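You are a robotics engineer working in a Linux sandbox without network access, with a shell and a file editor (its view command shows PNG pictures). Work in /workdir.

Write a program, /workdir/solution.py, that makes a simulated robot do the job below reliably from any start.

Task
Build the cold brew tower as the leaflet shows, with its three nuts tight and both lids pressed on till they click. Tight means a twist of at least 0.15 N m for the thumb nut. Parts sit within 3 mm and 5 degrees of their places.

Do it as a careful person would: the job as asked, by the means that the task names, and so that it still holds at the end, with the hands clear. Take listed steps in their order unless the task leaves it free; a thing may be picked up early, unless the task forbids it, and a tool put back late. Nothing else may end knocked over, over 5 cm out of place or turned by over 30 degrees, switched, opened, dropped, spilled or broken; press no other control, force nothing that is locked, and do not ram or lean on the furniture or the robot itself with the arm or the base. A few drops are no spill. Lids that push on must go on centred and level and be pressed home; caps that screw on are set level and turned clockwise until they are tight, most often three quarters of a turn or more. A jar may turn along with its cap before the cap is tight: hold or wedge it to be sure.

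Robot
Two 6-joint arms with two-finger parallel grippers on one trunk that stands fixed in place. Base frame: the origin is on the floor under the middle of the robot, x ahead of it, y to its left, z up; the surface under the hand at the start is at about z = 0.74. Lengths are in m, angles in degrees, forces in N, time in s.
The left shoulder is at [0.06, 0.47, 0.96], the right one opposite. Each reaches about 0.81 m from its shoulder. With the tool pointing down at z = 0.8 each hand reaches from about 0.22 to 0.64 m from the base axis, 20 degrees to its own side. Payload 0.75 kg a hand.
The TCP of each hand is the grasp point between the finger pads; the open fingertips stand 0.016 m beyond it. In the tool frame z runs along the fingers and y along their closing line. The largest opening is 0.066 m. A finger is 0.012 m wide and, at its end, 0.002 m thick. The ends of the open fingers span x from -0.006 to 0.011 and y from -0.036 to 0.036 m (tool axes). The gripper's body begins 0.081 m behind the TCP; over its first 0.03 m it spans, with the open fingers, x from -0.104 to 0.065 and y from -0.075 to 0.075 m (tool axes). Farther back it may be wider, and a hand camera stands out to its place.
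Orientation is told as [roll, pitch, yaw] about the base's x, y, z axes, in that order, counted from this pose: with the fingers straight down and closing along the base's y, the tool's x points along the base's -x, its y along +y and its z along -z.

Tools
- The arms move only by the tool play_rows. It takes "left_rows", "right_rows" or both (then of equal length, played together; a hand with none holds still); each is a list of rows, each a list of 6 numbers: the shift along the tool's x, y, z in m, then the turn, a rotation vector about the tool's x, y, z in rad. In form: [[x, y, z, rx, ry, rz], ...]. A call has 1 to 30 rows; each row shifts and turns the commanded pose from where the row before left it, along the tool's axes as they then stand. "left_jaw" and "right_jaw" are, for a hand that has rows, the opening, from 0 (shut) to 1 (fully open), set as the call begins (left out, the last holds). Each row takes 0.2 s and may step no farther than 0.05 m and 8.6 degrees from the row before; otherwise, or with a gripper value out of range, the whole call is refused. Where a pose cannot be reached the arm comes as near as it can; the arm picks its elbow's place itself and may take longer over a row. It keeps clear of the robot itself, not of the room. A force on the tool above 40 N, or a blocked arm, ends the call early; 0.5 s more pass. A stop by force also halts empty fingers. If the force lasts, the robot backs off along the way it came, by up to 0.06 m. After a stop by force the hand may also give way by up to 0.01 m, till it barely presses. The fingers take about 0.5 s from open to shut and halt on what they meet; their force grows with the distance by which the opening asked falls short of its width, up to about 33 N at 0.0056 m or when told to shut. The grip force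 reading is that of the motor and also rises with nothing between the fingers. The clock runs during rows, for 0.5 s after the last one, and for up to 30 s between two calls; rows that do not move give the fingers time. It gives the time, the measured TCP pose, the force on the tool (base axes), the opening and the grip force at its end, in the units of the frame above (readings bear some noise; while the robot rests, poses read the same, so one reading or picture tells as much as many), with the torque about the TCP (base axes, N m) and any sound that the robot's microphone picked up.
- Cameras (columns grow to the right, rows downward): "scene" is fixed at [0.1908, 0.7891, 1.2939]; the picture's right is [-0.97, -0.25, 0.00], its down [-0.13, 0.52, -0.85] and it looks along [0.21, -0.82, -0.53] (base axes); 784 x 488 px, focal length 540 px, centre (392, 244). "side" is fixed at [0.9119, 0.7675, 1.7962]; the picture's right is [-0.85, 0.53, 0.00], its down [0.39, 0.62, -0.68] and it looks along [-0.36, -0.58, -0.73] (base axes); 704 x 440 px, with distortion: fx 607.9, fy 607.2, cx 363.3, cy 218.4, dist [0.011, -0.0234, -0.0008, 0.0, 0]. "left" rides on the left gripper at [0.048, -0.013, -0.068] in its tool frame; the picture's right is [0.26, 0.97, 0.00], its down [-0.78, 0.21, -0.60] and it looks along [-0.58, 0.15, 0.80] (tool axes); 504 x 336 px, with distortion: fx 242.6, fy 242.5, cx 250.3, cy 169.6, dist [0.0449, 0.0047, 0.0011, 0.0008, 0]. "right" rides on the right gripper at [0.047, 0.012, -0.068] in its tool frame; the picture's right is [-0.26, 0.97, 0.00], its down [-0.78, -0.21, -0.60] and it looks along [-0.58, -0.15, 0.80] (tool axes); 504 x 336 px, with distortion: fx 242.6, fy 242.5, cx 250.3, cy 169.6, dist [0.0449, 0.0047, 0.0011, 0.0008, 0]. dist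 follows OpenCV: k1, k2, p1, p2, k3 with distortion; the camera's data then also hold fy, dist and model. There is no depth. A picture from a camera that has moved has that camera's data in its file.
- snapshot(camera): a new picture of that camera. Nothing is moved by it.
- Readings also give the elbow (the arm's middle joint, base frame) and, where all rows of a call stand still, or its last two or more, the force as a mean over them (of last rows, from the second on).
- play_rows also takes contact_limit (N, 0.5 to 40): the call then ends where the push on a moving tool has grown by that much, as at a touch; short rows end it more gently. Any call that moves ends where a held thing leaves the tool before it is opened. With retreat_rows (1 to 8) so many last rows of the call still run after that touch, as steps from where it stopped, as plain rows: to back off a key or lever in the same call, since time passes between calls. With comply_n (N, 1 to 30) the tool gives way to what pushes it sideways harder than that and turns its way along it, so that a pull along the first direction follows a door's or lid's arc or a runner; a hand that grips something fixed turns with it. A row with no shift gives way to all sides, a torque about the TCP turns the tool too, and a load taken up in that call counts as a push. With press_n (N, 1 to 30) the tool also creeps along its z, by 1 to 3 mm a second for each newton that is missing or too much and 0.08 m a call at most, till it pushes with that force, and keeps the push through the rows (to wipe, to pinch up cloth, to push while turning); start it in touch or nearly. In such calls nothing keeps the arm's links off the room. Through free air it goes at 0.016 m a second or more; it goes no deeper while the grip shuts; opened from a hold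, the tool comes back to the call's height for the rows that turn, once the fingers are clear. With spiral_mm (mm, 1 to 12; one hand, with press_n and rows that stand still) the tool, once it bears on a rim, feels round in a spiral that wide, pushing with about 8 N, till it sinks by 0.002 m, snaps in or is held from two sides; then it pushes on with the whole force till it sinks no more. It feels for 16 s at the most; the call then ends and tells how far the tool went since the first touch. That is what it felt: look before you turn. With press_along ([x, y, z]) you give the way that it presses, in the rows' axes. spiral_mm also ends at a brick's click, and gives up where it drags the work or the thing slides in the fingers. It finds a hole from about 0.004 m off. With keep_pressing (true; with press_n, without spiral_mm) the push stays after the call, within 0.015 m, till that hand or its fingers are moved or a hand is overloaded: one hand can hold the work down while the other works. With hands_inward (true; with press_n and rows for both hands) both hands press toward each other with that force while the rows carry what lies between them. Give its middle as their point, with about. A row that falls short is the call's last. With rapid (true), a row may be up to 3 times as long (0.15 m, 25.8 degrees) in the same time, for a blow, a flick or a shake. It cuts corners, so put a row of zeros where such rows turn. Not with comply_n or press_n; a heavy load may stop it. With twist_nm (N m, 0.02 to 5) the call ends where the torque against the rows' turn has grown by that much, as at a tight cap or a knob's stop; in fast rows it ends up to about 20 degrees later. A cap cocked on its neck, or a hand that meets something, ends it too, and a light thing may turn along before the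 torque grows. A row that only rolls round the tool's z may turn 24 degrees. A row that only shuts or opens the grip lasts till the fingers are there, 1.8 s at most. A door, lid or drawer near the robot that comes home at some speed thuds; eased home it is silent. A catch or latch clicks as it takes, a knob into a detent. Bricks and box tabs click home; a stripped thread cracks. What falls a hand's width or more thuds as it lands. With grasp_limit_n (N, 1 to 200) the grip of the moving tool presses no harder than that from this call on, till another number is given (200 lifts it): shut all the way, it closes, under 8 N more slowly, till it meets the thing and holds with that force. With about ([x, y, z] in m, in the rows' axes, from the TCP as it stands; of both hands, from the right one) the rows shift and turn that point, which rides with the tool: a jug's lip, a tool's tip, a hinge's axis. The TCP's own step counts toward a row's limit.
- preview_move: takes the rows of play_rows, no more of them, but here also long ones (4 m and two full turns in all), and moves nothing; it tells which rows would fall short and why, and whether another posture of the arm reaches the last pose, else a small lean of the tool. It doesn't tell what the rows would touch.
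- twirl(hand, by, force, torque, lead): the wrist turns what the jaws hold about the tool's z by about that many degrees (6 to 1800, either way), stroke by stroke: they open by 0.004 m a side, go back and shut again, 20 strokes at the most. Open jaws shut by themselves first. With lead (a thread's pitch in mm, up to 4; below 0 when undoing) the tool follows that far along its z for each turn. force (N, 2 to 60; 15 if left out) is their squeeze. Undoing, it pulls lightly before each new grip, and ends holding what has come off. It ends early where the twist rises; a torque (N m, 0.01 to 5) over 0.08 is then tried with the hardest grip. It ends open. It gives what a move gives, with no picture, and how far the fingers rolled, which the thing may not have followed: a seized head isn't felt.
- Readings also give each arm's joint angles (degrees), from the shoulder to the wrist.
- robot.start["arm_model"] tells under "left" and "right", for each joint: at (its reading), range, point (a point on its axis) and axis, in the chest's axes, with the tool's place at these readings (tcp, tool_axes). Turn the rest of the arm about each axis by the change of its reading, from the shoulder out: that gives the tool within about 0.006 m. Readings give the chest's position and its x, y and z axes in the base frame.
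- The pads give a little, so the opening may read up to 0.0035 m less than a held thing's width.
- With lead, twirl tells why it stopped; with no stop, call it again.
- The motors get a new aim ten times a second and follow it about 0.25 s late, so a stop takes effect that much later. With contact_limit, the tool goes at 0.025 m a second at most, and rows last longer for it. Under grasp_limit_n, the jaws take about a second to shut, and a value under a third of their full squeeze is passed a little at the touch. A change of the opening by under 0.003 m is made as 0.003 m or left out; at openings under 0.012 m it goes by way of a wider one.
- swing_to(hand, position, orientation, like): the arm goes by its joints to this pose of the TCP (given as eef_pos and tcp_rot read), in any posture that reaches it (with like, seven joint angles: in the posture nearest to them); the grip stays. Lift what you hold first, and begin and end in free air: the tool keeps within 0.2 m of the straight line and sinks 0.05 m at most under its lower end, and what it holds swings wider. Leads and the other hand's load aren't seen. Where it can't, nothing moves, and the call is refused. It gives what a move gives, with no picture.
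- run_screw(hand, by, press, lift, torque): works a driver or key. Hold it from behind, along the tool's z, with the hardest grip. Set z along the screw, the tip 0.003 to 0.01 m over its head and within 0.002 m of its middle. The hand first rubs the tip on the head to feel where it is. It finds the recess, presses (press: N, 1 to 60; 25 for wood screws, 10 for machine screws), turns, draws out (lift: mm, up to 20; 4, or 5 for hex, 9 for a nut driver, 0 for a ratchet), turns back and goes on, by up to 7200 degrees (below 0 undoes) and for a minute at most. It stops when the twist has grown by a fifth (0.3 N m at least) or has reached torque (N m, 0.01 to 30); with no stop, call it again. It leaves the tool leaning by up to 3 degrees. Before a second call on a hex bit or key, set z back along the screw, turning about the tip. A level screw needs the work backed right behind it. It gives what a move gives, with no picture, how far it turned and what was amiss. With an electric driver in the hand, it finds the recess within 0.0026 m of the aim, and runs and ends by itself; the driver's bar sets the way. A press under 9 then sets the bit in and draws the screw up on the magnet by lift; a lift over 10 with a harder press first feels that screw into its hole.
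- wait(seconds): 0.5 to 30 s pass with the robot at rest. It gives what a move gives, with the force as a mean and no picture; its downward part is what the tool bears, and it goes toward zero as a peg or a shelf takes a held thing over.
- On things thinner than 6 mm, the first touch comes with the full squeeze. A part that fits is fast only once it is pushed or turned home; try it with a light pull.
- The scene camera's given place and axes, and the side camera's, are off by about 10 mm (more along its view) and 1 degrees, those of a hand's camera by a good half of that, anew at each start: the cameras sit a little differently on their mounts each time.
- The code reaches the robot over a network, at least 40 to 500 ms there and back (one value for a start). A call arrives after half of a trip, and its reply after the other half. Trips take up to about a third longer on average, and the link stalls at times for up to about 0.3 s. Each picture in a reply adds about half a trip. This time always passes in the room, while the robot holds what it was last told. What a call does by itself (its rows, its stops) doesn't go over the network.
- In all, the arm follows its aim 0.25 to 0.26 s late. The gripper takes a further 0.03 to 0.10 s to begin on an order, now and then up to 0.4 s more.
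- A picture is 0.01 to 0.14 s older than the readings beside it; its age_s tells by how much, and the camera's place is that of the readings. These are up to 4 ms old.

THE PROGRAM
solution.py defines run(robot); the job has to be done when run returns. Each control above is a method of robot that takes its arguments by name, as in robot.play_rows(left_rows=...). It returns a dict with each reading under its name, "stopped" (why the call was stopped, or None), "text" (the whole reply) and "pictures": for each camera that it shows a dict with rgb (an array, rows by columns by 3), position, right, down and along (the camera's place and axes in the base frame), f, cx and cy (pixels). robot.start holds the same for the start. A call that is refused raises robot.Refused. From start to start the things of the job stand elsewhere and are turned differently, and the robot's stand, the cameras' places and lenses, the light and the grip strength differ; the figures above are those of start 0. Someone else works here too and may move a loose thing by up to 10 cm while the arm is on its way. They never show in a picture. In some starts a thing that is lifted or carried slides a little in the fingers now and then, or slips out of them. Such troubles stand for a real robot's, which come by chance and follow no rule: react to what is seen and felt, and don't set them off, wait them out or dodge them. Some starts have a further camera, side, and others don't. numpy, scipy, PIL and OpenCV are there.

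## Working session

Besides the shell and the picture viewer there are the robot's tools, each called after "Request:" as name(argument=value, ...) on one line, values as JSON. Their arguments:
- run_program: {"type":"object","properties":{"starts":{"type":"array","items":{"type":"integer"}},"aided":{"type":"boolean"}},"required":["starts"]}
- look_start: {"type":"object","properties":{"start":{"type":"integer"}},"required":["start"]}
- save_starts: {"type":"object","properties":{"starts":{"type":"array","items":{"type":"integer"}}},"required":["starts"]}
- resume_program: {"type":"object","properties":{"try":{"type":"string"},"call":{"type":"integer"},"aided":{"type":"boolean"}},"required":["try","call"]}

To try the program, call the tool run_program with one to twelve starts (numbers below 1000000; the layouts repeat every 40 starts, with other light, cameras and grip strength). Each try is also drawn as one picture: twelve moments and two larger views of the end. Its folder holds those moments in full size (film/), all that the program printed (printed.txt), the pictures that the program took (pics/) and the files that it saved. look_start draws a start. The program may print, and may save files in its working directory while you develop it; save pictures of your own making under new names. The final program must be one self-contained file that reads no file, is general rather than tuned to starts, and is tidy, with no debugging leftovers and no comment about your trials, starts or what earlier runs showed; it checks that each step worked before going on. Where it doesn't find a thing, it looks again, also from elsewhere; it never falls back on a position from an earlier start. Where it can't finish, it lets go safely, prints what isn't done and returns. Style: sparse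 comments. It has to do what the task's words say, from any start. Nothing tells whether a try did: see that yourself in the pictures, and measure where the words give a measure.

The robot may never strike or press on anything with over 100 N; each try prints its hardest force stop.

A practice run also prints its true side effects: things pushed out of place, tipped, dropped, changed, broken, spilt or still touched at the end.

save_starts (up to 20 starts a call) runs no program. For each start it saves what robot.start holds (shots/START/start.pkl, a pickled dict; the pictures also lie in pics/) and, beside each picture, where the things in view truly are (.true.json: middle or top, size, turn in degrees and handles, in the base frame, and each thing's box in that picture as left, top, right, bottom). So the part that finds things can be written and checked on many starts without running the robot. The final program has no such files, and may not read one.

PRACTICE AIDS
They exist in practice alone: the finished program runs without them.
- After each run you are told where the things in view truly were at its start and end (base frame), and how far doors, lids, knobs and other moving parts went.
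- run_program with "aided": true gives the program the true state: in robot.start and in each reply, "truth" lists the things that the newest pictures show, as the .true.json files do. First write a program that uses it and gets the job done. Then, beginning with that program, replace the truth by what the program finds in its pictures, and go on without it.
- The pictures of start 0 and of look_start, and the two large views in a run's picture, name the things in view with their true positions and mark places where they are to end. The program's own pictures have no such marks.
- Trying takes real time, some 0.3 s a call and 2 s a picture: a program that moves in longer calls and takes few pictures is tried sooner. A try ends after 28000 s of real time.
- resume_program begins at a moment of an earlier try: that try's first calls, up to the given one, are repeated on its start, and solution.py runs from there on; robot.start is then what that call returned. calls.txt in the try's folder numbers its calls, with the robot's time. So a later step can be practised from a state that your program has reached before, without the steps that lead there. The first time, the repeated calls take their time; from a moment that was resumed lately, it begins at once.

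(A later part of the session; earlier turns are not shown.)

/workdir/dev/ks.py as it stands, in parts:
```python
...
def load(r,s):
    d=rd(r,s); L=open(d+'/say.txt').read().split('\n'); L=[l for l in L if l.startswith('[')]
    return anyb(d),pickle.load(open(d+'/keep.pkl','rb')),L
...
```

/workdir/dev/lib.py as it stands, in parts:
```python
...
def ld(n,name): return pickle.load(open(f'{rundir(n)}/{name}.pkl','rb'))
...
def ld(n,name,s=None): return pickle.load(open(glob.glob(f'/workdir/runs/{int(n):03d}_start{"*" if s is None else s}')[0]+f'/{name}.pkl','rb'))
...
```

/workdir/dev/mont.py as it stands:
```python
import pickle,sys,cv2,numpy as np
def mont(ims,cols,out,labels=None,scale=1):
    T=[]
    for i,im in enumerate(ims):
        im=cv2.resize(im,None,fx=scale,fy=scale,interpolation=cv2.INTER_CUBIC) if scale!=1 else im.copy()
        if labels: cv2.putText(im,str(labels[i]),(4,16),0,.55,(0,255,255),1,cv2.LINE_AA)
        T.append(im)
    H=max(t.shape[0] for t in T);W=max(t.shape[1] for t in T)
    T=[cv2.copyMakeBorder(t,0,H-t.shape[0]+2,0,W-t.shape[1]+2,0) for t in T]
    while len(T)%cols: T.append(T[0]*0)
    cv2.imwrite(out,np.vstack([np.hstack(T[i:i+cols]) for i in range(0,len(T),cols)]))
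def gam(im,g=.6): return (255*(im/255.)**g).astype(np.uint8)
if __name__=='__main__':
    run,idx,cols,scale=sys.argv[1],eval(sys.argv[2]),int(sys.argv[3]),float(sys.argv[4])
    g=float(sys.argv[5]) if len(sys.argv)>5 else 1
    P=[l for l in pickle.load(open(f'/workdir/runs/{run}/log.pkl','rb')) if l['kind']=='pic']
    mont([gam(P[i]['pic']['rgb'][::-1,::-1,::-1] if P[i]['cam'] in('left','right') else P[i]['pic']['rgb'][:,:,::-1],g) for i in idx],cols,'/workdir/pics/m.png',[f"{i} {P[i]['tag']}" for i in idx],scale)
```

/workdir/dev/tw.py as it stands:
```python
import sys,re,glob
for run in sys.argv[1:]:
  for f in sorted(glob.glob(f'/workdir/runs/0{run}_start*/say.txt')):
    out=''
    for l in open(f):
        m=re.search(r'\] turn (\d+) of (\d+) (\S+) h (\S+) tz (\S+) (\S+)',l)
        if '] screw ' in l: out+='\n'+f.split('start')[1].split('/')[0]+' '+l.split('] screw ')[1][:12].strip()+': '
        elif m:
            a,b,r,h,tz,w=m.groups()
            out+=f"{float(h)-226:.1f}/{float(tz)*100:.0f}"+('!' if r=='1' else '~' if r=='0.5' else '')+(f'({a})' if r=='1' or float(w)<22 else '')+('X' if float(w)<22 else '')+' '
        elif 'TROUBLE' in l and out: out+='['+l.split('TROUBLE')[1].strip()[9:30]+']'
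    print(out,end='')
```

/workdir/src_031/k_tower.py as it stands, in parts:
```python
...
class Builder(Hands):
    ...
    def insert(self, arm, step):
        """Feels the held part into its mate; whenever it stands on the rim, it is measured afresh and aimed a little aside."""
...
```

```bash
cd /workdir; cat src/c_arm.py; cat src/i_grips.py
```

```text
# ---------------------------------------------------------------- arms

SINGULAR = 7 * DEG
STIFFNESS = np.array([3.3, 3.3, 3.0, 1.95, 1.95, 1.0]) / DEG


def from_reading(position, angles):
    return frame(Rotation.from_euler("xyz", angles, degrees=True).as_matrix() @ DOWN, position)


def lag(hand, q):
    """How far gravity carries each joint past its order, and how far friction holds it back."""
    load = gravity_torque(hand, q)
    sag = load * [0, 0.143, 0.15, 1.3, 0.5, 0] + [0, 0.25, 0, 0, 0, 0]
    band = np.abs(load) * [0, 0.0925, 0, 0, 0, 0] + [0.24, 0.05, 0.48, 0.1, 0.15, 0.5]
    return sag * DEG, band * DEG


class Arm:
    """One arm, moved in terms of its true joint angles."""

    def __init__(self, robot, hand):
        self.robot, self.hand = robot, hand
        self.partner = self.load = self.grip = self.aimed = self.way_out = None
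        self.offset, self.push, self.bias = np.zeros((3, 6))
        self.fingers, self.white = np.zeros(3), np.ones(3)
        self.in_step, self.ahead, self.snags = False, [], []
        self.heard = ""
        self.read(robot.start)
        self.lens = robot.start["pictures"][hand]
        self.mount = self.nominal_mount = inverse(self.pose) @ camera_pose(self.lens)

    @property
    def q(self):
        return self.reading + self.offset

    @property
    def pose(self):
        return forward(self.hand, self.q)

    def body(self, fine, width=None, load=True):
        *arm, hand = link_points(self.hand, round((self.width if width is None else width) / MM), fine)
        held = [carry(self.load.seat, self.load.shape.skin)] if load and self.load else []
        return [*arm, np.vstack([hand + self.fingers, *held])]

    def read(self, reply):
        q = np.radians(np.delete(reply[self.hand + "_joint angles"], 2)) * SENSE[self.hand]
        told, model = from_reading(reply[self.hand + "_eef_pos"], reply[self.hand + "_tcp_rot"]), forward(self.hand, q)
        miss = np.r_[told[:3, 3] - model[:3, 3], to_rotvec(told[:3, :3] @ model[:3, :3].T)]
        weight = np.repeat([10.0, 1.0], 3)
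        j = jacobian(self.hand, q) * weight[:, None]
        self.reading = q + np.linalg.solve(j.T @ j + np.eye(6), j.T @ (miss * weight))
        self.width = reply[self.hand + "_grip_width"]
        self.force, self.torque = (np.array(reply[f"{self.hand}_wrist_{kind}"]) for kind in ("force", "torque"))

    def take(self, reply, both=False):
        self.read(reply)
        self.partner.read(reply)
        self.heard += str(reply.get("heard") or "")
        amiss = reply.get("stopped") or next((key for key in reply if "out of reach" in key), None)
        for arm in (self, self.partner)[:1 + both] if amiss else ():
            arm.aimed = forward(arm.hand, arm.reading - lag(arm.hand, arm.q)[0])
            arm.in_step, arm.push = False, np.zeros(6)
        for arm in (self, self.partner):
            if arm.load and (arm.width < max(arm.grip.width - 7 * MM, 0.7 * MM) or arm is self and "left the tool" in str(amiss)):
                say('DROPPED', arm.load.name, arm.load.place * 1000, arm.width, amiss)  #D
                amiss = f"the {arm.load.name} has slipped from the fingers"
                arm.load.astray = True
                arm.unload(frame(None, [*arm.load.place[:2], TABLE]))
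        if amiss:
            raise Halted(str(amiss))

    def unload(self, pose):
        self.load.holder, self.load.seat, self.load = None, pose, None

    def orders(self, path):
        """Orders that bring the joints along a path in spite of sag and friction."""
        sag, band = lag(self.hand, path)
        at, orders = self.q, []
        for q, down, drag in zip(path, sag, band):
            moving = np.abs(q - at) > 0.045 * DEG
            self.push = np.where(moving, np.sign(q - at) * drag, self.push)
            at = np.where(moving, q, at)
            orders.append(at - self.offset - down + self.push + self.bias)
        return np.array(orders)

    def swing(self, q):
        order = self.orders(np.array([q]))[0]
        pose = forward(self.hand, order)
        angles = Rotation.from_matrix(pose[:3, :3] @ DOWN.T).as_euler("xyz", degrees=True)
        like = np.insert(np.degrees(order) * SENSE[self.hand], 2, 0)
        try:
            reply = self.robot.swing_to(hand=self.hand, position=pose[:3, 3].tolist(), orientation=angles.tolist(),
                                        like=like.tolist())
        except self.robot.Refused as refusal:
            raise NoWay(refusal)
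        self.aimed, self.in_step = pose, True
        self.take(reply)

    def rows(self, orders):
        """Orders as rows, which the robot takes to four decimals."""
        rows = []
        for goal in forward(self.hand, orders):
            distance, angle = apart(self.aimed, goal)
            for pose in blend(self.aimed, goal, 1 + int(max(distance / 0.048, angle / (8.4 * DEG)))):
                step = inverse(self.aimed) @ pose
                rows.append(np.r_[step[:3, 3], to_rotvec(step[:3, :3])].round(4))
                self.aimed = twisted(self.aimed, rows[-1])
        return np.array(rows)

    def send(self, orders, partners=None, rest=2, **options):
        """Plays orders, perhaps with the other arm's, and then rests for some rows."""
        rows = {arm.hand + "_rows": arm.rows(own) for arm, own in ((self, orders), (self.partner, partners)) if own is not None}
        count = max(map(len, rows.values())) + rest
        for part in np.array_split(np.arange(count), 1 + (count - 1) // 30):
            chunks = {key: np.pad(own, ((0, count), (0, 0)))[part].tolist() for key, own in rows.items()}
            self.take(self.robot.play_rows(**chunks, **options), len(rows) > 1)

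    def follow(self, path, speed=0.18, **options):
        """Goes through a dense path of joint angles, easing in and out."""
        path = np.vstack([self.q, path])
        poses = forward(self.hand, path)
        distance, angle = apart(poses[:-1], poses[1:])
        effort = np.maximum(np.maximum(distance, 0.27 * angle), 0.2 * np.abs(np.diff(path, axis=0)).max(1))
        rows = np.r_[0, np.cumsum(effort / (0.2 * speed) + 1e-9)]
        count = int(rows[-1] + (2.5 if speed > 0.05 else 1))
        pace = np.minimum(np.minimum(np.arange(count) + 1, count - np.arange(count)), 3 if speed > 0.05 else 1)
        marks = np.cumsum(pace) / pace.sum() * rows[-1]
        self.send(self.orders(np.column_stack([np.interp(marks, rows, angles) for angles in path.T])), **options)

    def go(self, goal, speed=0.18):
        """Straight in the joints; the stretch where the wrist is straight is left to swing_to."""
        self.bias = np.zeros(6)
        if not self.in_step:
            with contextlib.suppress(NoWay):
                self.swing(self.q)
        start = self.q
        if start[4] * goal[4] < 0 or min(abs(start[4]), abs(goal[4])) < SINGULAR:
            line = np.linspace(start, goal, 100)
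            inside = np.flatnonzero(np.abs(line[:, 4]) < SINGULAR)
            if inside[0] > 10:
                self.follow(line[:inside[0]], speed)
            if inside[-1] > 85:
                return self.swing(goal)
            self.swing(line[inside[-1]])
        self.follow(np.linspace(self.q, goal, 30), speed)

    def line(self, goal, speed=0.08):
        """The tool goes straight to a pose."""
        distance, angle = apart(self.pose, goal)
        path = trace(self.hand, blend(self.pose, goal, 1 + int(max(distance / 0.005, angle / (2 * DEG)))), self.q)
        if path is None or leeway(path) < -2 * DEG:
            raise Trouble(f"out of the {self.hand} arm's reach")
        self.follow(path, speed)

    def settle(self, goal, within, tries, points=(0, 0, 0)):
        """Small moves till some points that ride with the tool are where the goal has them."""
        q = joints(self.hand, goal, self.q)
        if q is None:
            raise Trouble(f"out of the {self.hand} arm's reach")
        for _ in range(tries):
            if norm((carry(self.pose, points) - carry(goal, points)) * [1, 1, 0.4]).max() < within:
                return
            self.push = np.zeros(6)
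            self.send(self.orders(np.array([q])), rest=1)
            self.bias = np.clip(self.bias + 0.3 * (q - self.q), -0.4 * DEG, 0.4 * DEG)

    def bear(self, pose, point, force):
        """Gives each joint the lead with which a point of the tool, held up at this pose, pushes straight down."""
        q = joints(self.hand, pose, self.q)
        lead = jacobian(self.hand, q, carry(pose, point))[:3].T @ (-force * UP) / STIFFNESS
        self.send(np.array([q - self.offset - lag(self.hand, q)[0] + lead]))

    def jaws(self, width, force=200.0):
        jaw = float(np.clip(width / FULLY_OPEN, 0, 1))
        self.take(self.robot.play_rows(**{self.hand + "_rows": [[0.0] * 6], self.hand + "_jaw": jaw},
                                       grasp_limit_n=force))

    def open_wide(self):
        if self.width < 0.06 and not self.load:
            self.jaws(FULLY_OPEN)

    def wait(self, seconds):
        self.take(self.robot.wait(seconds=seconds))

    def look(self):
        picture = self.robot.snapshot(camera=self.hand)["pictures"][self.hand]
        reading = joints(self.hand, camera_pose(picture) @ inverse(self.nominal_mount), self.reading)
        if reading is not None and np.abs(reading - self.reading).max() < 4 * DEG:
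            self.reading = reading
        return View(self, picture)

    def glimpse(self, q):
        """The view that the camera would have at these joint angles."""
        view = View(self, self.lens)
        view.readings[self.hand] = q - self.offset
        view.locate()
        return view


# ---------------------------------------------------------------- choosing grips

PAD = np.array([2.5, 0, 10]) * MM
Grip = collections.namedtuple("Grip", "aside height width opening force tilts worth", defaults=[0] * 7)
Way = collections.namedtuple("Way", "mark tool path short", defaults=[0.0])


def grips(aside, height, width, opening, force, tilts, worth=1.0):
    """Ways to hold a part: where the pads' middle lies from its axis and above its foot, and the jaws' widths, in mm."""
    return [Grip(side * MM, height * MM, width * MM, opening * MM, force, np.radians(tilts), worth) for side in {aside, -aside}]


GRIPS = {"coaster": grips(0, 12, 58.4, 66, 12, range(30, 56, 5)),
         "beaker": (grips(0, 46, 50.5, 64, 12, range(70, 81, 5)) + grips(0, 52, 50.5, 64, 12, (70, 80), 0.8)
                    + grips(23.5, 58.5, 4, 16, 15, (40, 45, 50), 0.55) + grips(23.5, 60.5, 4, 16, 15, (55, 60), 0.45)),
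         "brown lid": grips(15.5, 18, 21, 29, 20, range(9, 14)) + grips(0, 15, 51.8, 66, 15, (20, 35, 50)),
         "cup": (grips(0, 48, 46, 60, 12, range(65, 81, 5)) + grips(0, 57, 46, 60, 12, (60, 70, 80), 0.8)
                 + grips(21.5, 62.5, 4, 16, 15, (40, 45, 50), 0.55) + grips(21.5, 64.5, 4, 16, 15, (55, 60), 0.45)),
         "filter": grips(0, 57, 12.6, 30, 15, range(20, 71, 10)),
         "sleeve": grips(0, 74, 18, 36, 20, range(35, 76, 10)) + grips(0, 84, 18, 36, 20, range(35, 76, 10), 0.8),
         "shelf": (grips(42, 1.5, 52, 66, 200, (5, 10, 15, 22, 28)) + grips(42, 4, 52, 66, 200, (3, 35), 0.75)
                   + grips(42, 8.5, 52, 66, 200, (5, 20, 35), 0.4)),
         "nut": grips(0, 10.2, 25, 42, 15, range(0, 51, 10)),
         "tank": grips(0, 54, 58, 66, 12, range(20, 66, 10)),
         "pale lid": grips(0, 15, 59.8, 66, 20, range(15, 56, 10)),
         "needle": grips(0, 86, 16, 34, 15, range(20, 71, 10))}


def grips_for(thing):
    usual = GRIPS[thing.name]
    return usual + [usual[0]._replace(tilts=np.radians(range(45, 141, 10)), worth=0.7)] * int(thing.fallen)


def seat_in(arm, grip, tilt, pad=PAD):
    """The pose in the tool of a part that is held upright."""
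    axes = aim(0.0, tilt)
    return inverse(frame(axes, [0, grip.aside, grip.height] - axes @ (pad + arm.fingers)))


def lowest(arm, tool, opening):
    return carry(tool, arm.body(True, opening, False)[-1])[:, 2].min()


def comfort(path):
    """About 1 for a path that stays well off the joints' ends, the stretched elbow and the straight wrist."""
    bent = np.abs(path[:, 4]).min() * (np.ptp(np.sign(path[:, 4])) == 0)
    return min(((path - LOWEST) / [10, 10, 18, 10, 10, 10]).min(), ((HIGHEST - path) / [10, 7, 10, 10, 10, 10]).min(),
               (bent - 8 * DEG) / 12) / DEG


def way_down(space, tool, rise, slide=0.0):
    """The tool's way straight down to a pose, or short of it where the load may slide the rest.

    Its mark is above 0 where it will do and about 1 where it is good."""
    path = trace(space.hand, shifted(tool, spaced(rise, 0, 0.06)[:, None] * UP))
    if path is None or comfort(path) < 0 or abs(tool[2, 1]) > 0.27:
        return Way(-9.0, tool, None)
    ease, above, ways = min(comfort(path), 1.5), min(map(space.clearance, path[::-1][1:3]), default=1), []
    snagged = any(np.less(apart(tool, snag), [0.03, 35 * DEG]).all() for snag in space.snags)
    for short in np.arange(0, slide + MM, 0.012):
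        room = min(above, space.clearance(joints(space.hand, shifted(tool, short * UP), path[-1]))) / (9 * MM)
        mark = min(ease, room, 1) * (1 + 0.1 * (ease + min(room, 2) - np.abs(path[:, 3]).max() / 2 - 4 * abs(tool[2, 1])))
        ways.append(Way(mark * (0.6 if snagged else 1) * (1 - short / 0.14), tool, path, short))
        if room >= min(ease, above / (9 * MM), 1):
            break
    return max(ways, key=lambda way: way.mark)


def best_way(space, pose, seat, rise, threefold=False, slide=0.0):
    """The best way down to a part that is to sit so in the tool, over the turns that leave the part the same."""
    def best(turns):
        ways = [way_down(space, tool, rise, slide) for tool in pose @ frame(turn(2, np.radians(turns))) @ inverse(seat)]
        return max(zip(ways, turns), key=lambda pair: pair[0].mark)

    way, angle = best(range(0, 360, 120 if threefold else 6))
    return way if threefold or not -0.3 < way.mark < 1 else best(range(angle - 4, angle + 5))[0]


def aligned(tool, load, target):
    """The pose near the tool's in which it holds its load at the target."""
    spin = bearing((inverse(target) @ tool @ load.seat)[:, 0])
    return target @ frame(turn(2, spin - wrap(spin, 120 * DEG) * (load.name == "shelf"))) @ inverse(load.seat)


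def in_hand(thing):
    """The twists by which a held thing may differ from what is known."""
    back = inverse(thing.seat)
    shifts, turns = back[:3, :3] * [1.5 * MM, MM, 1.5 * MM], back[:3, :3] * [1.2 * DEG, 3 * DEG, 1.2 * DEG]
    return np.block([[shifts, np.cross(carry(back, PAD), turns.T).T], [np.zeros((3, 3)), turns]])
```

```bash
cd /workdir; cat dev/lib.py; ls runs/031_start115 | head -50; cat runs/031_start115/printed.txt | tail -5; cat > dev/gf.py <<'E'
import sys; sys.path.insert(0,'/workdir/dev')
from lib import *
for s in (115,116,117,146,160,162,164,165,168,170,171):
    c=ld(31,'calls',s)
    g={h:[] for h in('left','right')}
    for n,name,kw,o in c:
        for h in g:
            if kw.get(h+'_jaw')==0 and kw.get('grasp_limit_n')==200 and 0.022<o[h+'_grip_width']<0.026: g[h].append((o[h+'_grip_force'],o[h+'_grip_width']*1000))
    print(s,{h:(len(v),np.round(np.median(v,0),1) if v else None) for h,v in g.items()})
E
python3 dev/gf.py
```

```text
import glob,sys,types,pickle,json,time
_m=sys.modules.setdefault('sol',types.ModuleType('sol'))
for _f in sorted(glob.glob('/workdir/src/*.py'))+['/workdir/dev/harness.py']: exec(compile(open(_f).read(),_f,'exec'),_m.__dict__)
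globals().update({k:v for k,v in _m.__dict__.items() if not k.startswith('__')})
sol=_m;_m._register()
sys.path.insert(0,'/workdir/dev')
from mont import mont,gam
def rundir(n): return glob.glob(f'/workdir/runs/{int(n):03d}_*')[0]
def ld(n,name): return pickle.load(open(f'{rundir(n)}/{name}.pkl','rb'))
def upright(v,g=.7): return gam(np.ascontiguousarray(v.rgb[::-1,::-1,::-1]),g)
def ld(n,name,s=None): return pickle.load(open(glob.glob(f'/workdir/runs/{int(n):03d}_start{"*" if s is None else s}')[0]+f'/{name}.pkl','rb'))
def overlay(v,things,around=None,size=320,zoom=None,others=None,g=1):
    c=around if around is not None else things[0];T=c.seen_in(v);px=v.project(carry(T,c.shape.skin));px=np.clip(px,0,[503,335]);lo,hi=px.min(0),px.max(0)
    S=max(hi-lo)*1.15+10 if zoom is None else zoom;k=size/S;o=(lo+hi)/2-S/2
    im=cv2.warpAffine(np.clip(v.tones,0,255).astype(np.uint8)[...,::-1],np.array([[k,0,-o[0]*k],[0,k,-o[1]*k]]),(size,size),flags=cv2.INTER_CUBIC)
    for t,col in zip(things,itertools.cycle([(0,255,0),(255,0,255),(0,255,255)])):
        P,_=outline(t,v,others or things)
        for p in (v.project(carry(t.seen_in(v),P))-o)*k: cv2.circle(im,(int(p[0]*8),int(p[1]*8)),6,col,-1,cv2.LINE_AA,3)
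    return np.ascontiguousarray(im[::-1,::-1])
calls.pkl
calls.txt
cp_0.pkl
cp_1.pkl
cp_10.pkl
cp_11.pkl
cp_12.pkl
cp_13.pkl
cp_14.pkl
cp_15.pkl
cp_2.pkl
cp_3.pkl
cp_4.pkl
cp_5.pkl
cp_6.pkl
cp_7.pkl
cp_8.pkl
cp_9.pkl
film
film.png
keep.pkl
pics
printed.txt
say.txt
solution.py
stock1871.pkl
stock550.pkl
se KeyboardInterrupt('dev cap')
                                                                                                                                                                                                              ^^^^^^^^^^^^^^^^^^^^^^^^^^^^^^^^^^
KeyboardInterrupt: dev cap

[2143 4430 11077] real 11077 cpu 336
115 {'left': (16, array([21., 24.])), 'right': (69, array([21. , 23.8]))}
116 {'left': (27, array([29.1, 23.6])), 'right': (27, array([29. , 23.9]))}
117 {'left': (17, array([33.1, 23.8])), 'right': (28, array([33. , 23.8]))}
146 {'left': (0, None), 'right': (39, array([32.9, 23.8]))}
160 {'left': (13, array([32.8, 23.8])), 'right': (32, array([33. , 23.8]))}
162 {'left': (13, array([33.1, 23.8])), 'right': (33, array([32.9, 23.8]))}
164 {'left': (13, array([33.1, 23.6])), 'right': (33, array([33. , 23.9]))}
165 {'left': (23, array([21.9, 23.7])), 'right': (36, array([21.9, 23.7]))}
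168 {'left': (40, array([33. , 23.7])), 'right': (0, None)}
170 {'left': (0, None), 'right': (65, array([20.1, 23.8]))}
171 {'left': (0, None), 'right': (40, array([33. , 23.7]))}
```

```bash
cd /workdir; cat src/e_parts.py; cat shots/0/*left.true.json 2>/dev/null | head -c 1500; ls shots | head
```

```text
# ---------------------------------------------------------------- parts

class Shape:
    """Upright rings (x, y, inner radius, outer radius, low, high), and the edges by which they are seen.

    rims are circles (x, y, radius, height), walls are cylinders (x, y, radius, low, high) seen by their outline."""

    def __init__(self, rings, rims, walls, opaque):
        self.rings, self.rims = np.reshape(rings, (-1, 6)), np.reshape(rims, (-1, 4))
        self.walls, self.opaque = np.reshape(walls, (-1, 5)), np.reshape(opaque, (-1, 6))
        self.radius, self.height = self.rings[:, [3, 5]].max(0, initial=0)
        self.glass = not len(self.opaque)

    def __add__(self, other):
        return Shape(*(np.vstack(pair) for pair in zip(self.lists(), other.lists())))

    def lists(self):
        return self.rings, self.rims, self.walls, self.opaque

    def at(self, place):
        x, y, z = place
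        return Shape(*(rows + by for rows, by in zip(self.lists(), (
            [x, y, 0, 0, z, z], [x, y, 0, z], [x, y, 0, z, z], [x, y, 0, 0, z, z]))))

    def skin(self):
        return np.array([[x, y, z] + r * heading(a) for x, y, _, r, low, high in self.rings
                         for z in spaced(low, high, 0.012) for a in spaced(0, 2 * np.pi, min(1.6, 0.011 / r))[1:]])


def turned(rings, rims, opaque=None):
    """A round shape, from rings (inner, outer, low, high) and rims (radius, height) in mm; glass has no opaque rings."""
    rings, rims, opaque = (np.pad(np.reshape(rows, (-1, size)) * MM, ((0, 0), (2, 0)))
                           for rows, size in ((rings, 4), (rims, 2), (rings if opaque is None else opaque, 4)))
    return Shape(rings, rims, rings[rings[:, 5] - rings[:, 4] > 4.5 * MM][:, [0, 1, 3, 4, 5]], opaque)


POSTS = np.array([0.055 * heading(k * 120 * DEG) for k in range(3)])
ROD = turned([(0, 3, 20, 235)], [(2.3, 235)])
PLATE = turned([(0, 75, 4, 16), (30.3, 75, 16, 20)], [(75, 4.3), (75, 20), (30.3, 20), (30.3, 16.5)])
BOARD = turned([(16.7, 68, 0, 8)], [(67.9, 0.2), (67.9, 8), (16.7, 0.3), (16.9, 7.5)],
               [(16.7, 68, 0, 7), (16.7, 48, 7, 8), (62, 68, 7, 8)])
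HOLE = turned([], [(3.6, 7), (4.6, 8)], [(4.6, 7, 7, 8)])
SHAPES = {
    "base": sum(map(ROD.at, POSTS), PLATE),
    "shelf": sum(map(HOLE.at, POSTS), BOARD),
    "sleeve": turned([(3.5, 9, 0, 95)], [(8.9, 0.5), (8.8, 95), (4.7, 95)]),
    "nut": turned([(0, 7.8, 0, 4.7), (0, 12.3, 4.7, 13.7), (0, 10.3, 13.7, 17.1)], [(7.8, 0.2), (12.3, 4.8), (12.3, 13.7), (10.3, 17.1)]),
    "coaster": turned([(0, 29, 0, 9.5), (26, 29, 9.5, 13)], [(28.9, 0.5), (28.9, 13), (26, 13), (25.8, 9.7)]),
    "beaker": turned([(0, 25, 0, 3), (23, 25, 3, 60)], [(24.2, 60), (25.1, 40.5), (25.1, 30.3), (25.1, 20), (23.5, 3.5)], []),
    "brown lid": turned([(7.8, 23.2, 0, 10), (7.8, 25.9, 10, 16)], [(23.2, 2.6), (25.9, 10), (25.8, 16), (7.8, 16)]),
    "cup": turned([(0, 15.4, 0, 21), (21, 23, 21, 64)], [(22.4, 64), (22.9, 56), (22.9, 50.2), (22.5, 21.5), (15, 1)], []),
    "filter": turned([(0, 18.5, 0, 4), (0, 2.1, 4, 50), (0, 6.3, 50, 62)], [(18.5, 4.2), (6.3, 49.8), (6.3, 61.3)]),
    "tank": turned([(0, 15.5, 0, 16), (27, 29.1, 16, 72)], [(28, 72), (29, 58), (29, 54), (29, 50), (29, 46), (28, 16.5)], []),
    "pale lid": turned([(3.2, 27.2, 0, 10), (3.2, 29.9, 10, 16)], [(27.2, 2.6), (29.9, 10), (29.8, 16), (3.2, 16)]),
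    "needle": turned([(0, 2.5, 0, 76), (0, 8, 76, 89)], [(8.1, 76), (8, 89)])}
# How far a part leans when it has fallen over, in degrees, and how high its foot then lies, in mm.
FALLEN = {"beaker": (90, 25), "cup": (90, 23), "tank": (90, 29), "sleeve": (90, 9), "nut": (90, 12.3),
          "filter": (102, 18.3), "needle": (87, 3.5)}
YELLOW = {"shelf": 0.45, "sleeve": 0.34, "nut": 0.7, "coaster": 0.33}


def lean(pose):
    return np.arccos(np.clip(pose[2, 2], -1, 1))


def lying(name, angle):
    """The pose of a fallen part whose middle is over the origin and whose top points towards an angle."""
    slant, foot = FALLEN[name]
    return frame(turn(2, angle) @ turn(1, slant * DEG), foot * MM * UP - heading(angle) * SHAPES[name].height / 2)


class Thing:
    """A part, or a stand-in that covers some parts; its seat is its pose in the room, or in the tool that holds it."""

    def __init__(self, name, seat, shape=None, covers=()):
        self.name, self.seat, self.shape, self.covers = name, seat, shape or SHAPES[name], set(covers)
        self.holder, self.astray, self.home = None, False, None

    @property
    def pose(self):
        return self.holder.pose @ self.seat if self.holder else self.seat

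    @property
    def place(self):
        return self.pose[:3, 3]

    @property
    def middle(self):
        return carry(self.pose, self.shape.height / 2 * UP)

    @property
    def fallen(self):
        return lean(self.pose) > 50 * DEG

    @property
    def outside(self):
        return carry(self.pose, self.shape.skin)

    @property
    def top(self):
        return self.outside[:, 2].max()

    def seen_in(self, view):
        return view.tools[self.holder.hand] @ self.seat if self.holder else self.seat

    def rings(self):
        """Upright rings that cover it, even where it leans."""
        if self.astray:
            return np.array([[*self.place[:2], 0, 0.1 + self.shape.radius, 0, TRAY + self.shape.height]])
        x, y, inner, outer, low, high = self.shape.rings.T
        ends = [carry(self.pose, np.column_stack([x, y, z])) for z in (low, high)]
        lean = norm(self.pose[:2, 2])
        sway, rise = lean * (high - low) / 2, lean * outer
        return np.column_stack([(ends[0] + ends[1])[:, :2] / 2, np.where(inner > 0, inner - sway, -1), outer + sway,
                                np.minimum(*ends)[:, 2] - rise, np.maximum(*ends)[:, 2] + rise])
0
1
10
11
12
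13
14
15
16
17
```

```bash
cd /workdir; for d in runs/0{0,1,2}*; do echo "$(basename $d) $(tail -1 $d/say.txt 2>/dev/null | cut -c1-60) turns=$(grep -c '\] turn ' $d/say.txt 2>/dev/null)"; done | awk '{print}' | grep -v 'turns=0' | head -60; cat dev/r1.py; cat dev/r2.py
```

```text
003_start0  turns=
004_start0  turns=
005_start0  turns=
006_start0  turns=
007_start0  turns=
020_start1 [274 591] real 493 cpu 11 turns=51
021_start12 [1448 3184] real 4791 cpu 285 turns=35
021_start4 [2213 4136] real 9893 cpu 325 turns=157
023_start4 [1287 2455 2076] real 2076 cpu 26 turns=17
024_start55 [1575 3622 4952] real 4952 cpu 311 turns=14
024_start60 [1999 4322 7854] real 7854 cpu 375 turns=49
024_start61 [1388 3096 4253] real 4253 cpu 301 turns=12
026_start53  turns=
029_start106 [2152 3917 8845] real 8845 cpu 368 turns=40
029_start76 [2122 3884 9000] real 9000 cpu 377 turns=38
029_start79 [1667 3486 7804] real 7803 cpu 287 turns=43
029_start81 [1866 3641 8158] real 8158 cpu 368 turns=44
029_start83 [1751 3608 8546] real 8546 cpu 307 turns=49
029_start85 [1669 3321 7301] real 7301 cpu 310 turns=36
029_start87 [1641 3034 6910] real 6910 cpu 277 turns=45
def steps_from(path, indices):
    def go(robot):
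        b = restore(robot, path)
        for a in b.arms: a.read(robot.start)
        try:
            for i in indices:
                checkpoint(b, str(i)); say('=====', LEAFLET[i].name)
                b.carry_out(LEAFLET[i])
            checkpoint(b, 'end')
        except Exception as e: say('STOPPED', repr(e))
        b.finish()
    return harnessed(go)
run = steps_from('/workdir/runs/021_start4/cp_13.pkl', [13])
```

```bash
cd /workdir; grep -l twirl runs/*/calls.txt | head; cat shots/0/pics/*scene.true.json | python3 -c "
import json,sys
d=json.load(sys.stdin)
for t in (d if isinstance(d,list) else d.get('things',d)): print(str(t)[:330])"
```

```text
{'name': 'tower base', 'centre': [0.48, -0.045, 0.858], 'size': [0.15, 0.15, 0.235], 'yaw': 57.0, 'tilt': 0, 'foot_top_z': [0.74, 0.975], 'box': [314, 114, 393, 262]}
{'name': 'bamboo sleeve', 'centre': [0.549, 0.37, 0.792], 'size': [0.018, 0.017, 0.095], 'yaw': 92.0, 'tilt': 0, 'foot_top_z': [0.745, 0.84], 'box': [184, 336, 214, 400]}
{'name': 'bamboo sleeve', 'centre': [0.551, 0.32, 0.792], 'size': [0.018, 0.017, 0.095], 'yaw': 92.0, 'tilt': 0, 'foot_top_z': [0.745, 0.84], 'box': [205, 311, 231, 372]}
{'name': 'bamboo sleeve', 'centre': [0.552, 0.27, 0.792], 'size': [0.018, 0.017, 0.095], 'yaw': 92.0, 'tilt': 0, 'foot_top_z': [0.745, 0.84], 'box': [223, 288, 247, 347]}
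{'name': 'bamboo sleeve', 'centre': [0.554, 0.22, 0.792], 'size': [0.018, 0.017, 0.095], 'yaw': 92.0, 'tilt': 0, 'foot_top_z': [0.745, 0.84], 'box': [240, 268, 261, 325]}
{'name': 'bamboo sleeve', 'centre': [0.556, 0.17, 0.792], 'size': [0.018, 0.017, 0.095], 'yaw': 92.0, 'tilt': 0, 'foot_top_z': [0.745, 0.84], 'box': [255, 250, 274, 305]}
{'name': 'bamboo sleeve', 'centre': [0.557, 0.121, 0.792], 'size': [0.018, 0.017, 0.095], 'yaw': 92.0, 'tilt': 0, 'foot_top_z': [0.745, 0.84], 'box': [268, 234, 286, 287]}
{'name': 'round shelf', 'centre': [0.344, 0.318, 0.759], 'size': [0.136, 0.136, 0.008], 'yaw': -88.0, 'tilt': 0, 'foot_top_z': [0.755, 0.763], 'box': [314, 349, 419, 432]}
{'name': 'round shelf', 'centre': [0.349, 0.16, 0.759], 'size': [0.136, 0.136, 0.008], 'yaw': -88.0, 'tilt': 0, 'foot_top_z': [0.755, 0.763], 'box': [349, 283, 437, 343]}
{'name': 'cork coaster', 'centre': [0.312, -0.262, 0.751], 'size': [0.058, 0.058, 0.013], 'yaw': 90.0, 'tilt': 0, 'foot_top_z': [0.745, 0.758], 'box': [444, 188, 471, 205]}
{'name': 'coffee beaker', 'centre': [0.549, -0.254, 0.775], 'size': [0.05, 0.05, 0.06], 'yaw': 72.0, 'tilt': 0, 'foot_top_z': [0.745, 0.805], 'box': [340, 159, 364, 193]}
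{'name': 'narrow brew cup', 'centre': [0.541, -0.387, 0.777], 'size': [0.046, 0.046, 0.064], 'yaw': -105.0, 'tilt': 0, 'foot_top_z': [0.745, 0.809], 'box': [363, 137, 382, 167]}
{'name': 'filter disc', 'centre': [0.416, -0.327, 0.776], 'size': [0.037, 0.037, 0.062], 'yaw': -153.0, 'tilt': 0, 'foot_top_z': [0.745, 0.806], 'box': [409, 156, 425, 184]}
{'name': 'wide water tank', 'centre': [0.563, -0.563, 0.776], 'size': [0.058, 0.058, 0.072], 'yaw': -40.0, 'tilt': 0, 'foot_top_z': [0.74, 0.812], 'box': [372, 111, 394, 142]}
{'name': 'drip needle', 'centre': [0.431, -0.461, 0.789], 'size': [0.016, 0.016, 0.089], 'yaw': 90.0, 'tilt': 2, 'foot_top_z': [0.745, 0.834], 'box': [420, 123, 427, 149]}
{'name': 'thumb nut', 'centre': [0.471, 0.323, 0.754], 'size': [0.025, 0.025, 0.018], 'yaw': 92.0, 'tilt': 0, 'foot_top_z': [0.745, 0.763], 'box': [266, 365, 286, 384]}
```

```bash
cd /workdir; grep -E 'turn |screw|TROUBLE|CHECK' runs/020_start1/say.txt | cut -c1-120 | head -64; tail -30 runs/020_start1/solution.py; python3 dev/tw.py 29 24 23 21 | cut -c1-400
```

```text
[132 270] CHECKPOINT stand
[173 361] CHECKPOINT on
[179 380] turn 30 [1.31 0.52 3.66] tz -0.09 q5 0.19 [ 4.4 -8.   1.8]  23.7
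[180 382] turn 60 [1.64 0.16 3.73] tz -0.06 q5 0.37 [ 5.6 -8.2  1.8]  23.7
[181 385] turn 90 [ 1.21 -0.25  3.46] tz -0.08 q5 0.16 [ 6.  -8.7  1.7]  23.7
[188 399] turn 120 [-1.31  0.73  3.51] tz -0.089 q5 0.34 [-4.9  8.4  0.9]  23.7
[189 401] turn 150 [-0.29  1.42  3.51] tz -0.07 q5 0.25 [-1.   3.3  2.9]  23.7
[190 404] turn 180 [0.44 2.13 3.4 ] tz -0.05 q5 0.11 [ 4.5 -5.8  2.8]  23.7
[191 406] turn 210 [1.28 1.97 3.28] tz -0.04 q5 0.24 [ 3.2 -3.2 -1.3]  23.7
[192 408] turn 240 [1.97 1.46 3.07] tz -0.101 q5 0.22 [ 4.3 -6.3 -0.6]  23.7
[193 410] turn 270 [2.41 0.6  2.97] tz -0.09 q5 0.45 [ 7.4 -8.   2.6]  23.7
[200 425] turn 300 [-0.55  0.63  3.15] tz -0.07 q5 0.55 [-2.8  6.3  0. ]  23.7
[201 427] turn 330 [-0.08  1.11  3.16] tz -0.07 q5 0.16 [-5.2  8.1 -0.3]  23.7
[202 429] turn 360 [0.7  1.47 3.17] tz -0.09 q5 0.2 [ 3.8 -4.8  2. ]  23.7
[203 431] turn 390 [1.05 1.44 3.05] tz -0.09 q5 0.17 [ 4.  -4.3 -1.2]  23.7
[204 434] turn 420 [1.89 0.98 2.69] tz -0.03 q5 0.44 [ 4.4 -4.4 -0.2]  23.7
[205 436] turn 450 [2.27 0.27 2.84] tz -0.09 q5 0.36 [ 5.6 -7.8 -0.8]  23.7
[212 451] turn 480 [ 0.28  0.68 -0.79] tz -0.071 q5 0.28 [-3.3  8.  -0.8]  23.7
[213 453] turn 510 [ 0.53  0.91 -0.76] tz -0.07 q5 0.35 [-2.6  5.1 -0.2]  23.7
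[214 455] turn 540 [ 1.12  0.78 -0.88] tz -0.051 q5 0.32 [ 4.4 -6.   0.3]  23.7
[215 457] turn 570 [ 1.22  0.46 -0.7 ] tz -0.09 q5 0.16 [ 5.4 -6.5 -1.1]  23.7
[216 459] turn 600 [ 1.16  0.21 -0.99] tz -0.1 q5 0.27 [ 5.1 -9.4 -0.1]  23.7
[217 462] turn 630 [ 1.17 -0.32 -1.1 ] tz -0.07 q5 0.49 [ 6.  -8.1  0.1]  23.7
[222 474] turn 660 [ 0.06  0.72 -0.74] tz -0.059 q5 0.39 [-3.7  7.5  0.9]  23.7
[223 476] turn 690 [ 0.35  0.8  -0.62] tz -0.06 q5 0.23 [-4.1  9.   0.9]  23.7
[224 478] turn 720 [ 0.93  0.86 -0.83] tz -0.08 q5 0.48 [ 5.3 -7.   1. ]  23.7
[225 480] turn 750 [ 1.26  0.58 -0.85] tz -0.06 q5 0.26 [ 3.8 -5.6  0.4]  23.7
[226 483] turn 780 [ 1.65  0.39 -0.74] tz -0.059 q5 0.43 [ 5.2 -7.9  2.2]  23.7
[227 485] turn 810 [ 1.44 -0.13 -1.03] tz -0.07 q5 0.39 [ 4.9 -8.1  1.7]  23.7
[233 498] turn 840 [-0.28  0.77 -0.8 ] tz -0.11 q5 0.26 [-3.8  8.1 -0.6]  23.7
[234 500] turn 870 [ 0.09  0.98 -0.78] tz -0.06 q5 0.22 [-4.1  8.5  0.1]  23.7
[235 502] turn 900 [ 0.73  1.26 -0.69] tz -0.089 q5 0.26 [ 4.4 -6.   2.6]  23.7
[236 505] turn 930 [ 1.28  0.96 -0.65] tz -0.089 q5 0.5 [ 4.3 -5.3  1.7]  23.7
[237 507] turn 960 [ 1.65  0.62 -0.95] tz -0.06 q5 0.33 [ 3.  -4.2 -0.1]  23.7
[238 509] turn 990 [ 1.9  -0.19 -0.95] tz -0.02 q5 0.55 [ 5.  -7.6  2.1]  23.7
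[243 521] turn 1020 [-0.16  0.68 -0.14] tz -0.049 q5 0.51 [-4.1  7.2 -0.8]  23.7
[244 523] turn 1050 [ 0.08  0.86 -0.39] tz -0.03 q5 0.42 [-4.3  8.3 -0.2]  23.7
[245 526] turn 1080 [ 0.76  1.   -0.75] tz -0.08 q5 0.1 [ 4.  -5.8  0. ]  23.7
[246 528] turn 1110 [ 1.28  0.88 -0.63] tz -0.101 q5 0.33 [ 3.3 -3.7  0. ]  23.7
[247 530] turn 1140 [ 1.5   0.42 -0.66] tz -0.07 q5 0.34 [ 1.8 -2.2 -1. ]  23.7
[248 532] turn 1170 [ 1.69  0.02 -0.84] tz -0.069 q5 0.35 [ 5.8 -7.1  2.1]  23.7
[253 544] turn 1200 [-0.49  0.5  -0.84] tz -0.069 q5 0.32 [-5.2  8.7 -0.8]  23.7
[254 546] turn 1230 [-0.24  0.93 -1.02] tz -0.079 q5 0.31 [-4.2  8.8 -0.4]  23.7
[255 549] turn 1260 [ 0.79  0.99 -0.62] tz -0.07 q5 0.51 [ 3.6 -4.2  1.9]  23.7
[256 551] turn 1290 [ 1.3   1.2  -1.03] tz -0.05 q5 0.39 [ 5.4 -7.6  2.4]  23.7
[257 553] turn 1320 [ 1.76  0.83 -1.14] tz -0.06 q5 0.25 [ 4.1 -5.8 -0.2]  23.7
[258 556] turn 1350 [ 1.9   0.04 -1.25] tz -0.07 q5 0.34 [ 4.9 -6.7  0.4]  23.7
[264 569] turn 1380 [ 0.03  0.69 -1.34] tz -0.09 q5 0.49 [-3.2  7.9  0.7]  23.7
[265 571] turn 1410 [ 0.46  0.79 -1.52] tz -0.05 q5 0.16 [-4.6  8.3  0.1]  23.7
[266 573] turn 1440 [ 0.84  0.94 -1.62] tz -0.1 q5 0.28 [ 3.8 -4.9 -1. ]  23.7
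[267 575] turn 1470 [ 1.19  0.6  -1.43] tz -0.05 q5 0.47 [ 4.3 -4.3 -2. ]  23.7
[268 578] turn 1500 [ 1.39  0.22 -1.66] tz -0.11 q5 0.33 [ 4.1 -6.4  0.1]  23.7
[269 580] turn 1530 [ 1.46 -0.18 -1.76] tz -0.03 q5 0.42 [ 6.2 -8.2  0.9]  23.7
    arm = b.fetch('nut', base.pose @ frame(None, place)); nut = arm.load
    postures = b.bring(arm, base, place, .009)
    b.gauge(arm, base, postures)
    goal = aligned(arm.pose, nut, base.pose @ frame(None, place)); foot = nut.seat[:3, 3]
    rel = lambda: (carry(arm.pose, foot) - carry(goal, foot)) * 1000
    arm.settle(shifted(goal, .013 * UP), .5 * MM, 6, foot); say('settled', rel())
    for h in (10, 8, 6, 4, 2):
        arm.line(shifted(goal, h * MM * UP), .02); say('down', h, rel(), arm.force, arm.heard)
    b.gauge(arm, base, postures); say('now', (nut.place - carry(base.pose, place)) * 1000)
    checkpoint(b, 'on')
    steady(b, arm.partner)
    axis = carry(base.pose, place); q0 = arm.q; T0 = shifted(goal, (nut.place[2] - axis[2]) * UP)
    at = lambda a, dz: frame(None, axis + dz * UP) @ frame(turn(2, a * DEG)) @ frame(None, -axis) @ T0
    ok = [a for a in range(-180, 181, 10) if (p := trace(arm.hand, [at(x, 0) for x in np.linspace(0, a, 19)], q0)) is not None and comfort(p) > .2]
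    lo, hi = max(min(ok), -90), min(max(ok), 90); say('range', min(ok), max(ok), np.degrees(q0))
    a = 0; total = 0; dz = -2 * MM
    for stroke in range(9):
        while a > lo:
            n = max(a - 30, lo); total += a - n; path = trace(arm.hand, [at(x, dz) for x in np.linspace(a, n, 5)[1:]], arm.q); a = n
            o = arm.orders(path); arm.send(o, rest=3)
            say('turn', total, rel(), 'tz', round(arm.torque @ arm.pose[:3, 2], 3), 'q5', round(np.degrees(o[-1][5] - arm.reading[5]), 2), arm.force, arm.heard, round(arm.width * 1000, 1))
            if abs(arm.torque @ arm.pose[:3, 2]) > .9: break
        dz = arm.pose[2, 3] - T0[2, 3] - 1.5 * MM
        arm.jaws(.036)
        arm.follow(trace(arm.hand, [at(x, dz + 1.5 * MM) for x in np.linspace(a, hi, 30)[1:]], arm.q)); a = hi
        v = arm.look(); t = Thing('nut', frame(None, nut.place)); r = fit(t, [v], [], np.array([2 * MM, 2 * MM, 3 * MM, 0, 0, 0])); keep('nut', [v], [t], b)
        say('nut at', (t.place - axis) * 1000, r)
        arm.settle(at(a, dz + 1.5 * MM), .8 * MM, 2, PAD)
        arm.jaws(0, 15); say('regrip', arm.width * 1000, rel(), 'tz', round(arm.torque @ arm.pose[:3, 2], 3))
    arm.jaws(.042)

106 right 0 205: 8.4/9 8.3/8 7.5/9 6.8/6 6.4/8 5.9/7 5.4/9 4.9/10 4.1/10 3.7/10 2.8/-13 2.7/25 2.6/-23 2.8/-21 
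106 right 0 205: 7.0/7 6.4/7 6.1/8 5.5/8 5.0/5 4.4/11 3.8/8 3.3/13 2.8/5 1.9/9 1.6/-23 1.2/-5(79)X 1.3/-13 1.1/-42(75)X 
106 right 0 205: 7.8/12 7.6/8 6.9/10 6.2/7 5.6/7 4.9/12 4.7/10 4.0/4 3.7/10 3.0/13 2.7/-17 2.0/-36(145)X 
76 right 0 205: 9.4/8 8.5/7 8.2/7 8.0/8 7.2/10 6.8/4 6.1/9 5.2/8 5.1/13 4.3/5 3.8/-13 3.1/-8(93)X 4.2/-4(49)X 4.7/-19 3.1/-35 
76 left 30 105: 4.0/3 3.6/-1 3.4/10 3.0/14 2.9/11 2.6/6 2.3/14 2.1/9 1.9/1 1.4/2 1.2/14 0.7/19 0.7/4 0.7/10 0.0/14 -0.3/12 -0.6/2 -0.7/0 -1.3/15 -1.6/5 -1.7/-3 -1.7/-22 -2.2/-22 [the nut doesn't go in][(']
79 right 22 130: 4.0/9 3.7/2 3.4/-1 3.0/16 3.0/-2 2.5/5 2.2/3 1.9/5 1.4/-3 0.9/7 0.5/4 0.1/4 -0.1/7 -0.3/3 -0.9/-0 -1.5/1 -1.6/23 -2.0/-16 -2.0/-8 
79 left 0 205 h: 9.2/7 8.4/8 7.9/4 7.5/9 6.9/6 6.3/5 5.7/8 5.4/5 4.7/11 4.2/5 3.6/-25 2.9/-19 
79 right 0 205: 5.9/4 5.5/9 4.9/10 4.3/8 3.7/9 3.3/6 2.7/9 2.2/7 1.9/6 0.9/11 0.2/-29 0.1/2(84)X 
81 right 8 135: 6.4/8 6.6/6 6.2/7 5.7/13 5.3/6 5.2/5 4.7/5 4.3/10 4.0/11 3.5/8 3.2/10 3.1/9 2.6/6 2.0/8 1.7/10 1.7/9 1.2/20 1.0/-14 0.7/-7 
81 left 0 205 h: 6.0/7 5.1/5 4.6/8 4.2/8 3.6/10 3.2/8 2.7/5 2.2/6 1.4/6 0.7/9 0.1/-17 -0.1/-19 [he nut has slipped fr]
81 right 0 205: 7.7/13 7.1/13 6.7/10 6.0/12 5.7/8 5.2/10 4.7/11 4.0/9 3.4/9 2.7/9 2.0/28 1.6/12(140)X 1.6/-19 [the pale lid wasn't c]
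83 right 0 205: 7.3/9 6.7/7 6.1/8 5.6/7 5.2/3 4.4/8 3.9/8 3.2/7 2.7/5 2.1/3 1.8/17 1.3/-8 1.2/24 0.8/-18 1.2/-2(56)X 0.8/-13 1.0/-7(73)X [the nut doesn't get t]
83 right 0 205: 0.9/-1(90)X 1.2/-4(107)X 0.5/-2(98)X 0.6/22 0.8/-11 0.4/-14 
83 left 4 205 h: 5.8/5 5.2/7 4.7/6 4.5/7 3.8/11 3.1/10 2.6/5 2.0/8 1.4/7 0.9/8 0.0/-7 -0.6/-2(86)X [the nut can't be made]
83 left 4 200 h: -0.4/-11 -0.3/-8 
83 right 0 205: 6.9/6 6.6/8 5.8/7 5.4/4 4.9/9 4.3/6 3.9/6 3.1/12 2.5/9 1.9/8 1.3/-9 0.9/-21 
85 right 0 205: 8.8/9 8.7/5 8.1/11 7.5/6 7.1/7 6.6/10 5.8/12 5.4/9 5.2/11 4.6/7 3.9/-20 3.6/-18 
85 right 0 205: 9.7/11 9.5/10 9.2/8 8.7/11 7.6/10 7.4/12 6.9/9 6.2/9 5.9/8 5.0/11 4.5/-21 4.3/-20 
85 right 0 205: 9.5/9 9.0/7 8.0/11 8.0/13 7.4/10 6.7/9 5.8/10 5.4/11 5.0/12 4.1/16 3.7/-30 3.4/-28 
87 right 16 130: 5.8/-3 5.5/4 4.9/5 4.0/-4 4.4/11 3.9/7 3.5/0 3.4/4 2.9/4 2.7/1 2.7/2 2.1/5 1.6/-2 1.1/3 0.9/4 0.5/8 0.3/23 -0.1/29 -0.2/-13 -0.4/-14 
87 left 0 205 h: 6.3/3 6.1/9 5.2/1 4.4/7 4.2/3 3.6/6 3.1/6 2.4/6 1.9/5 1.5/6 0.7/12(161)X 0.1/-26 0.3/-19 
87 right 0 205: 6.3/6 6.1/7 5.6/7 5.0/7 4.4/5 3.7/9 3.2/9 2.7/9 2.1/8 1.4/7 0.9/-20 0.5/-19 
55 right 0 205: 5.0/10 4.2/11 3.4/8 2.9/1 2.4/8 1.9/6 1.2/4 0.8/5 0.2/9 -0.3/7 -1.1/-9 -1.4/-4(72)X -1.5/-12 -1.4/-13 [no way to bring the n]
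55 right 0 205: [no way to hold the to]
55 right 0 205: [no way to hold the to]
55 right 0 205: [no way to hold the to]
55 right 0 205: [no way to hold the to][rror) if isinstance(e][(']
60 right 16 120: 7.2/12 6.9/14 6.6/10 6.2/10 5.9/4 5.4/8 5.2/10 4.9/12 4.3/16 4.2/11 3.8/9 3.5/10 3.2/10 3.0/8 2.7/6 2.3/5 1.7/6 1.5/5 0.9/-9 0.6/28 1.1/22 0.9/8 0.9/-23 0.9/-15 
60 left 0 205 h: [the tower isn't where]
60 left 0 205 h: 4.4/10 3.8/10 3.4/9 2.6/7 2.4/8 1.8/10 1.6/5 0.7/5 0.0/3 -0.4/7 -1.0/-18 -1.6/-16 
60 right 0 205: 7.5/10 7.3/9 6.6/11 6.3/10 5.5/7 4.9/9 4.6/4 3.8/10 3.2/8 2.5/11 2.0/11 1.8/-18 1.4/-13 [the tower isn't where][the tower isn't where]
61 right 0 205: 7.4/7 6.8/9 6.4/8 6.0/5 5.4/8 4.9/10 4.2/10 3.8/8 3.0/7 2.4/8 2.0/-10 1.5/-12 
61 left 0 205 h: [ (most recent call la]
61 left 0 205 h: [ (most recent call la]
61 left 0 205 h: [ (most recent call la]
61 left 0 205 h: [ (most recent call la][rror) if isinstance(e][(']
4 right 8 160: 5.7/12 5.5/12 5.0/9 4.5/10 3.8/9 3.6/8 3.3/5 2.9/11 2.6/10 2.1/6 1.8/11 1.3/10 0.8/8 0.2/-17 -0.1/-7 [the tower isn't where]
4 right 12 135: 1.9/-24 2.0/-16 
12 right 8 75 8: [the nut doesn't get t]
12 right 4 100: [the nut can't be made][the tower isn't where][the tower isn't where][the tower isn't where][the tower isn't where][the tower isn't where]
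4 right 4 70 8: [the nut doesn't get t]
4 right 4 80 9: [topped in row 6 (righ]
4 right 12 65: [the nut doesn't get t]
4 right 12 70: 
4 left 0 140 1: [topped in row 14 (lef]
4 left 0 140 1: [topped in row 14 (lef]
4 left 0 140 1: [topped in row 6 (left][out of the left arm's][out of the left arm's][out of the left arm's][out of the left arm's]
```

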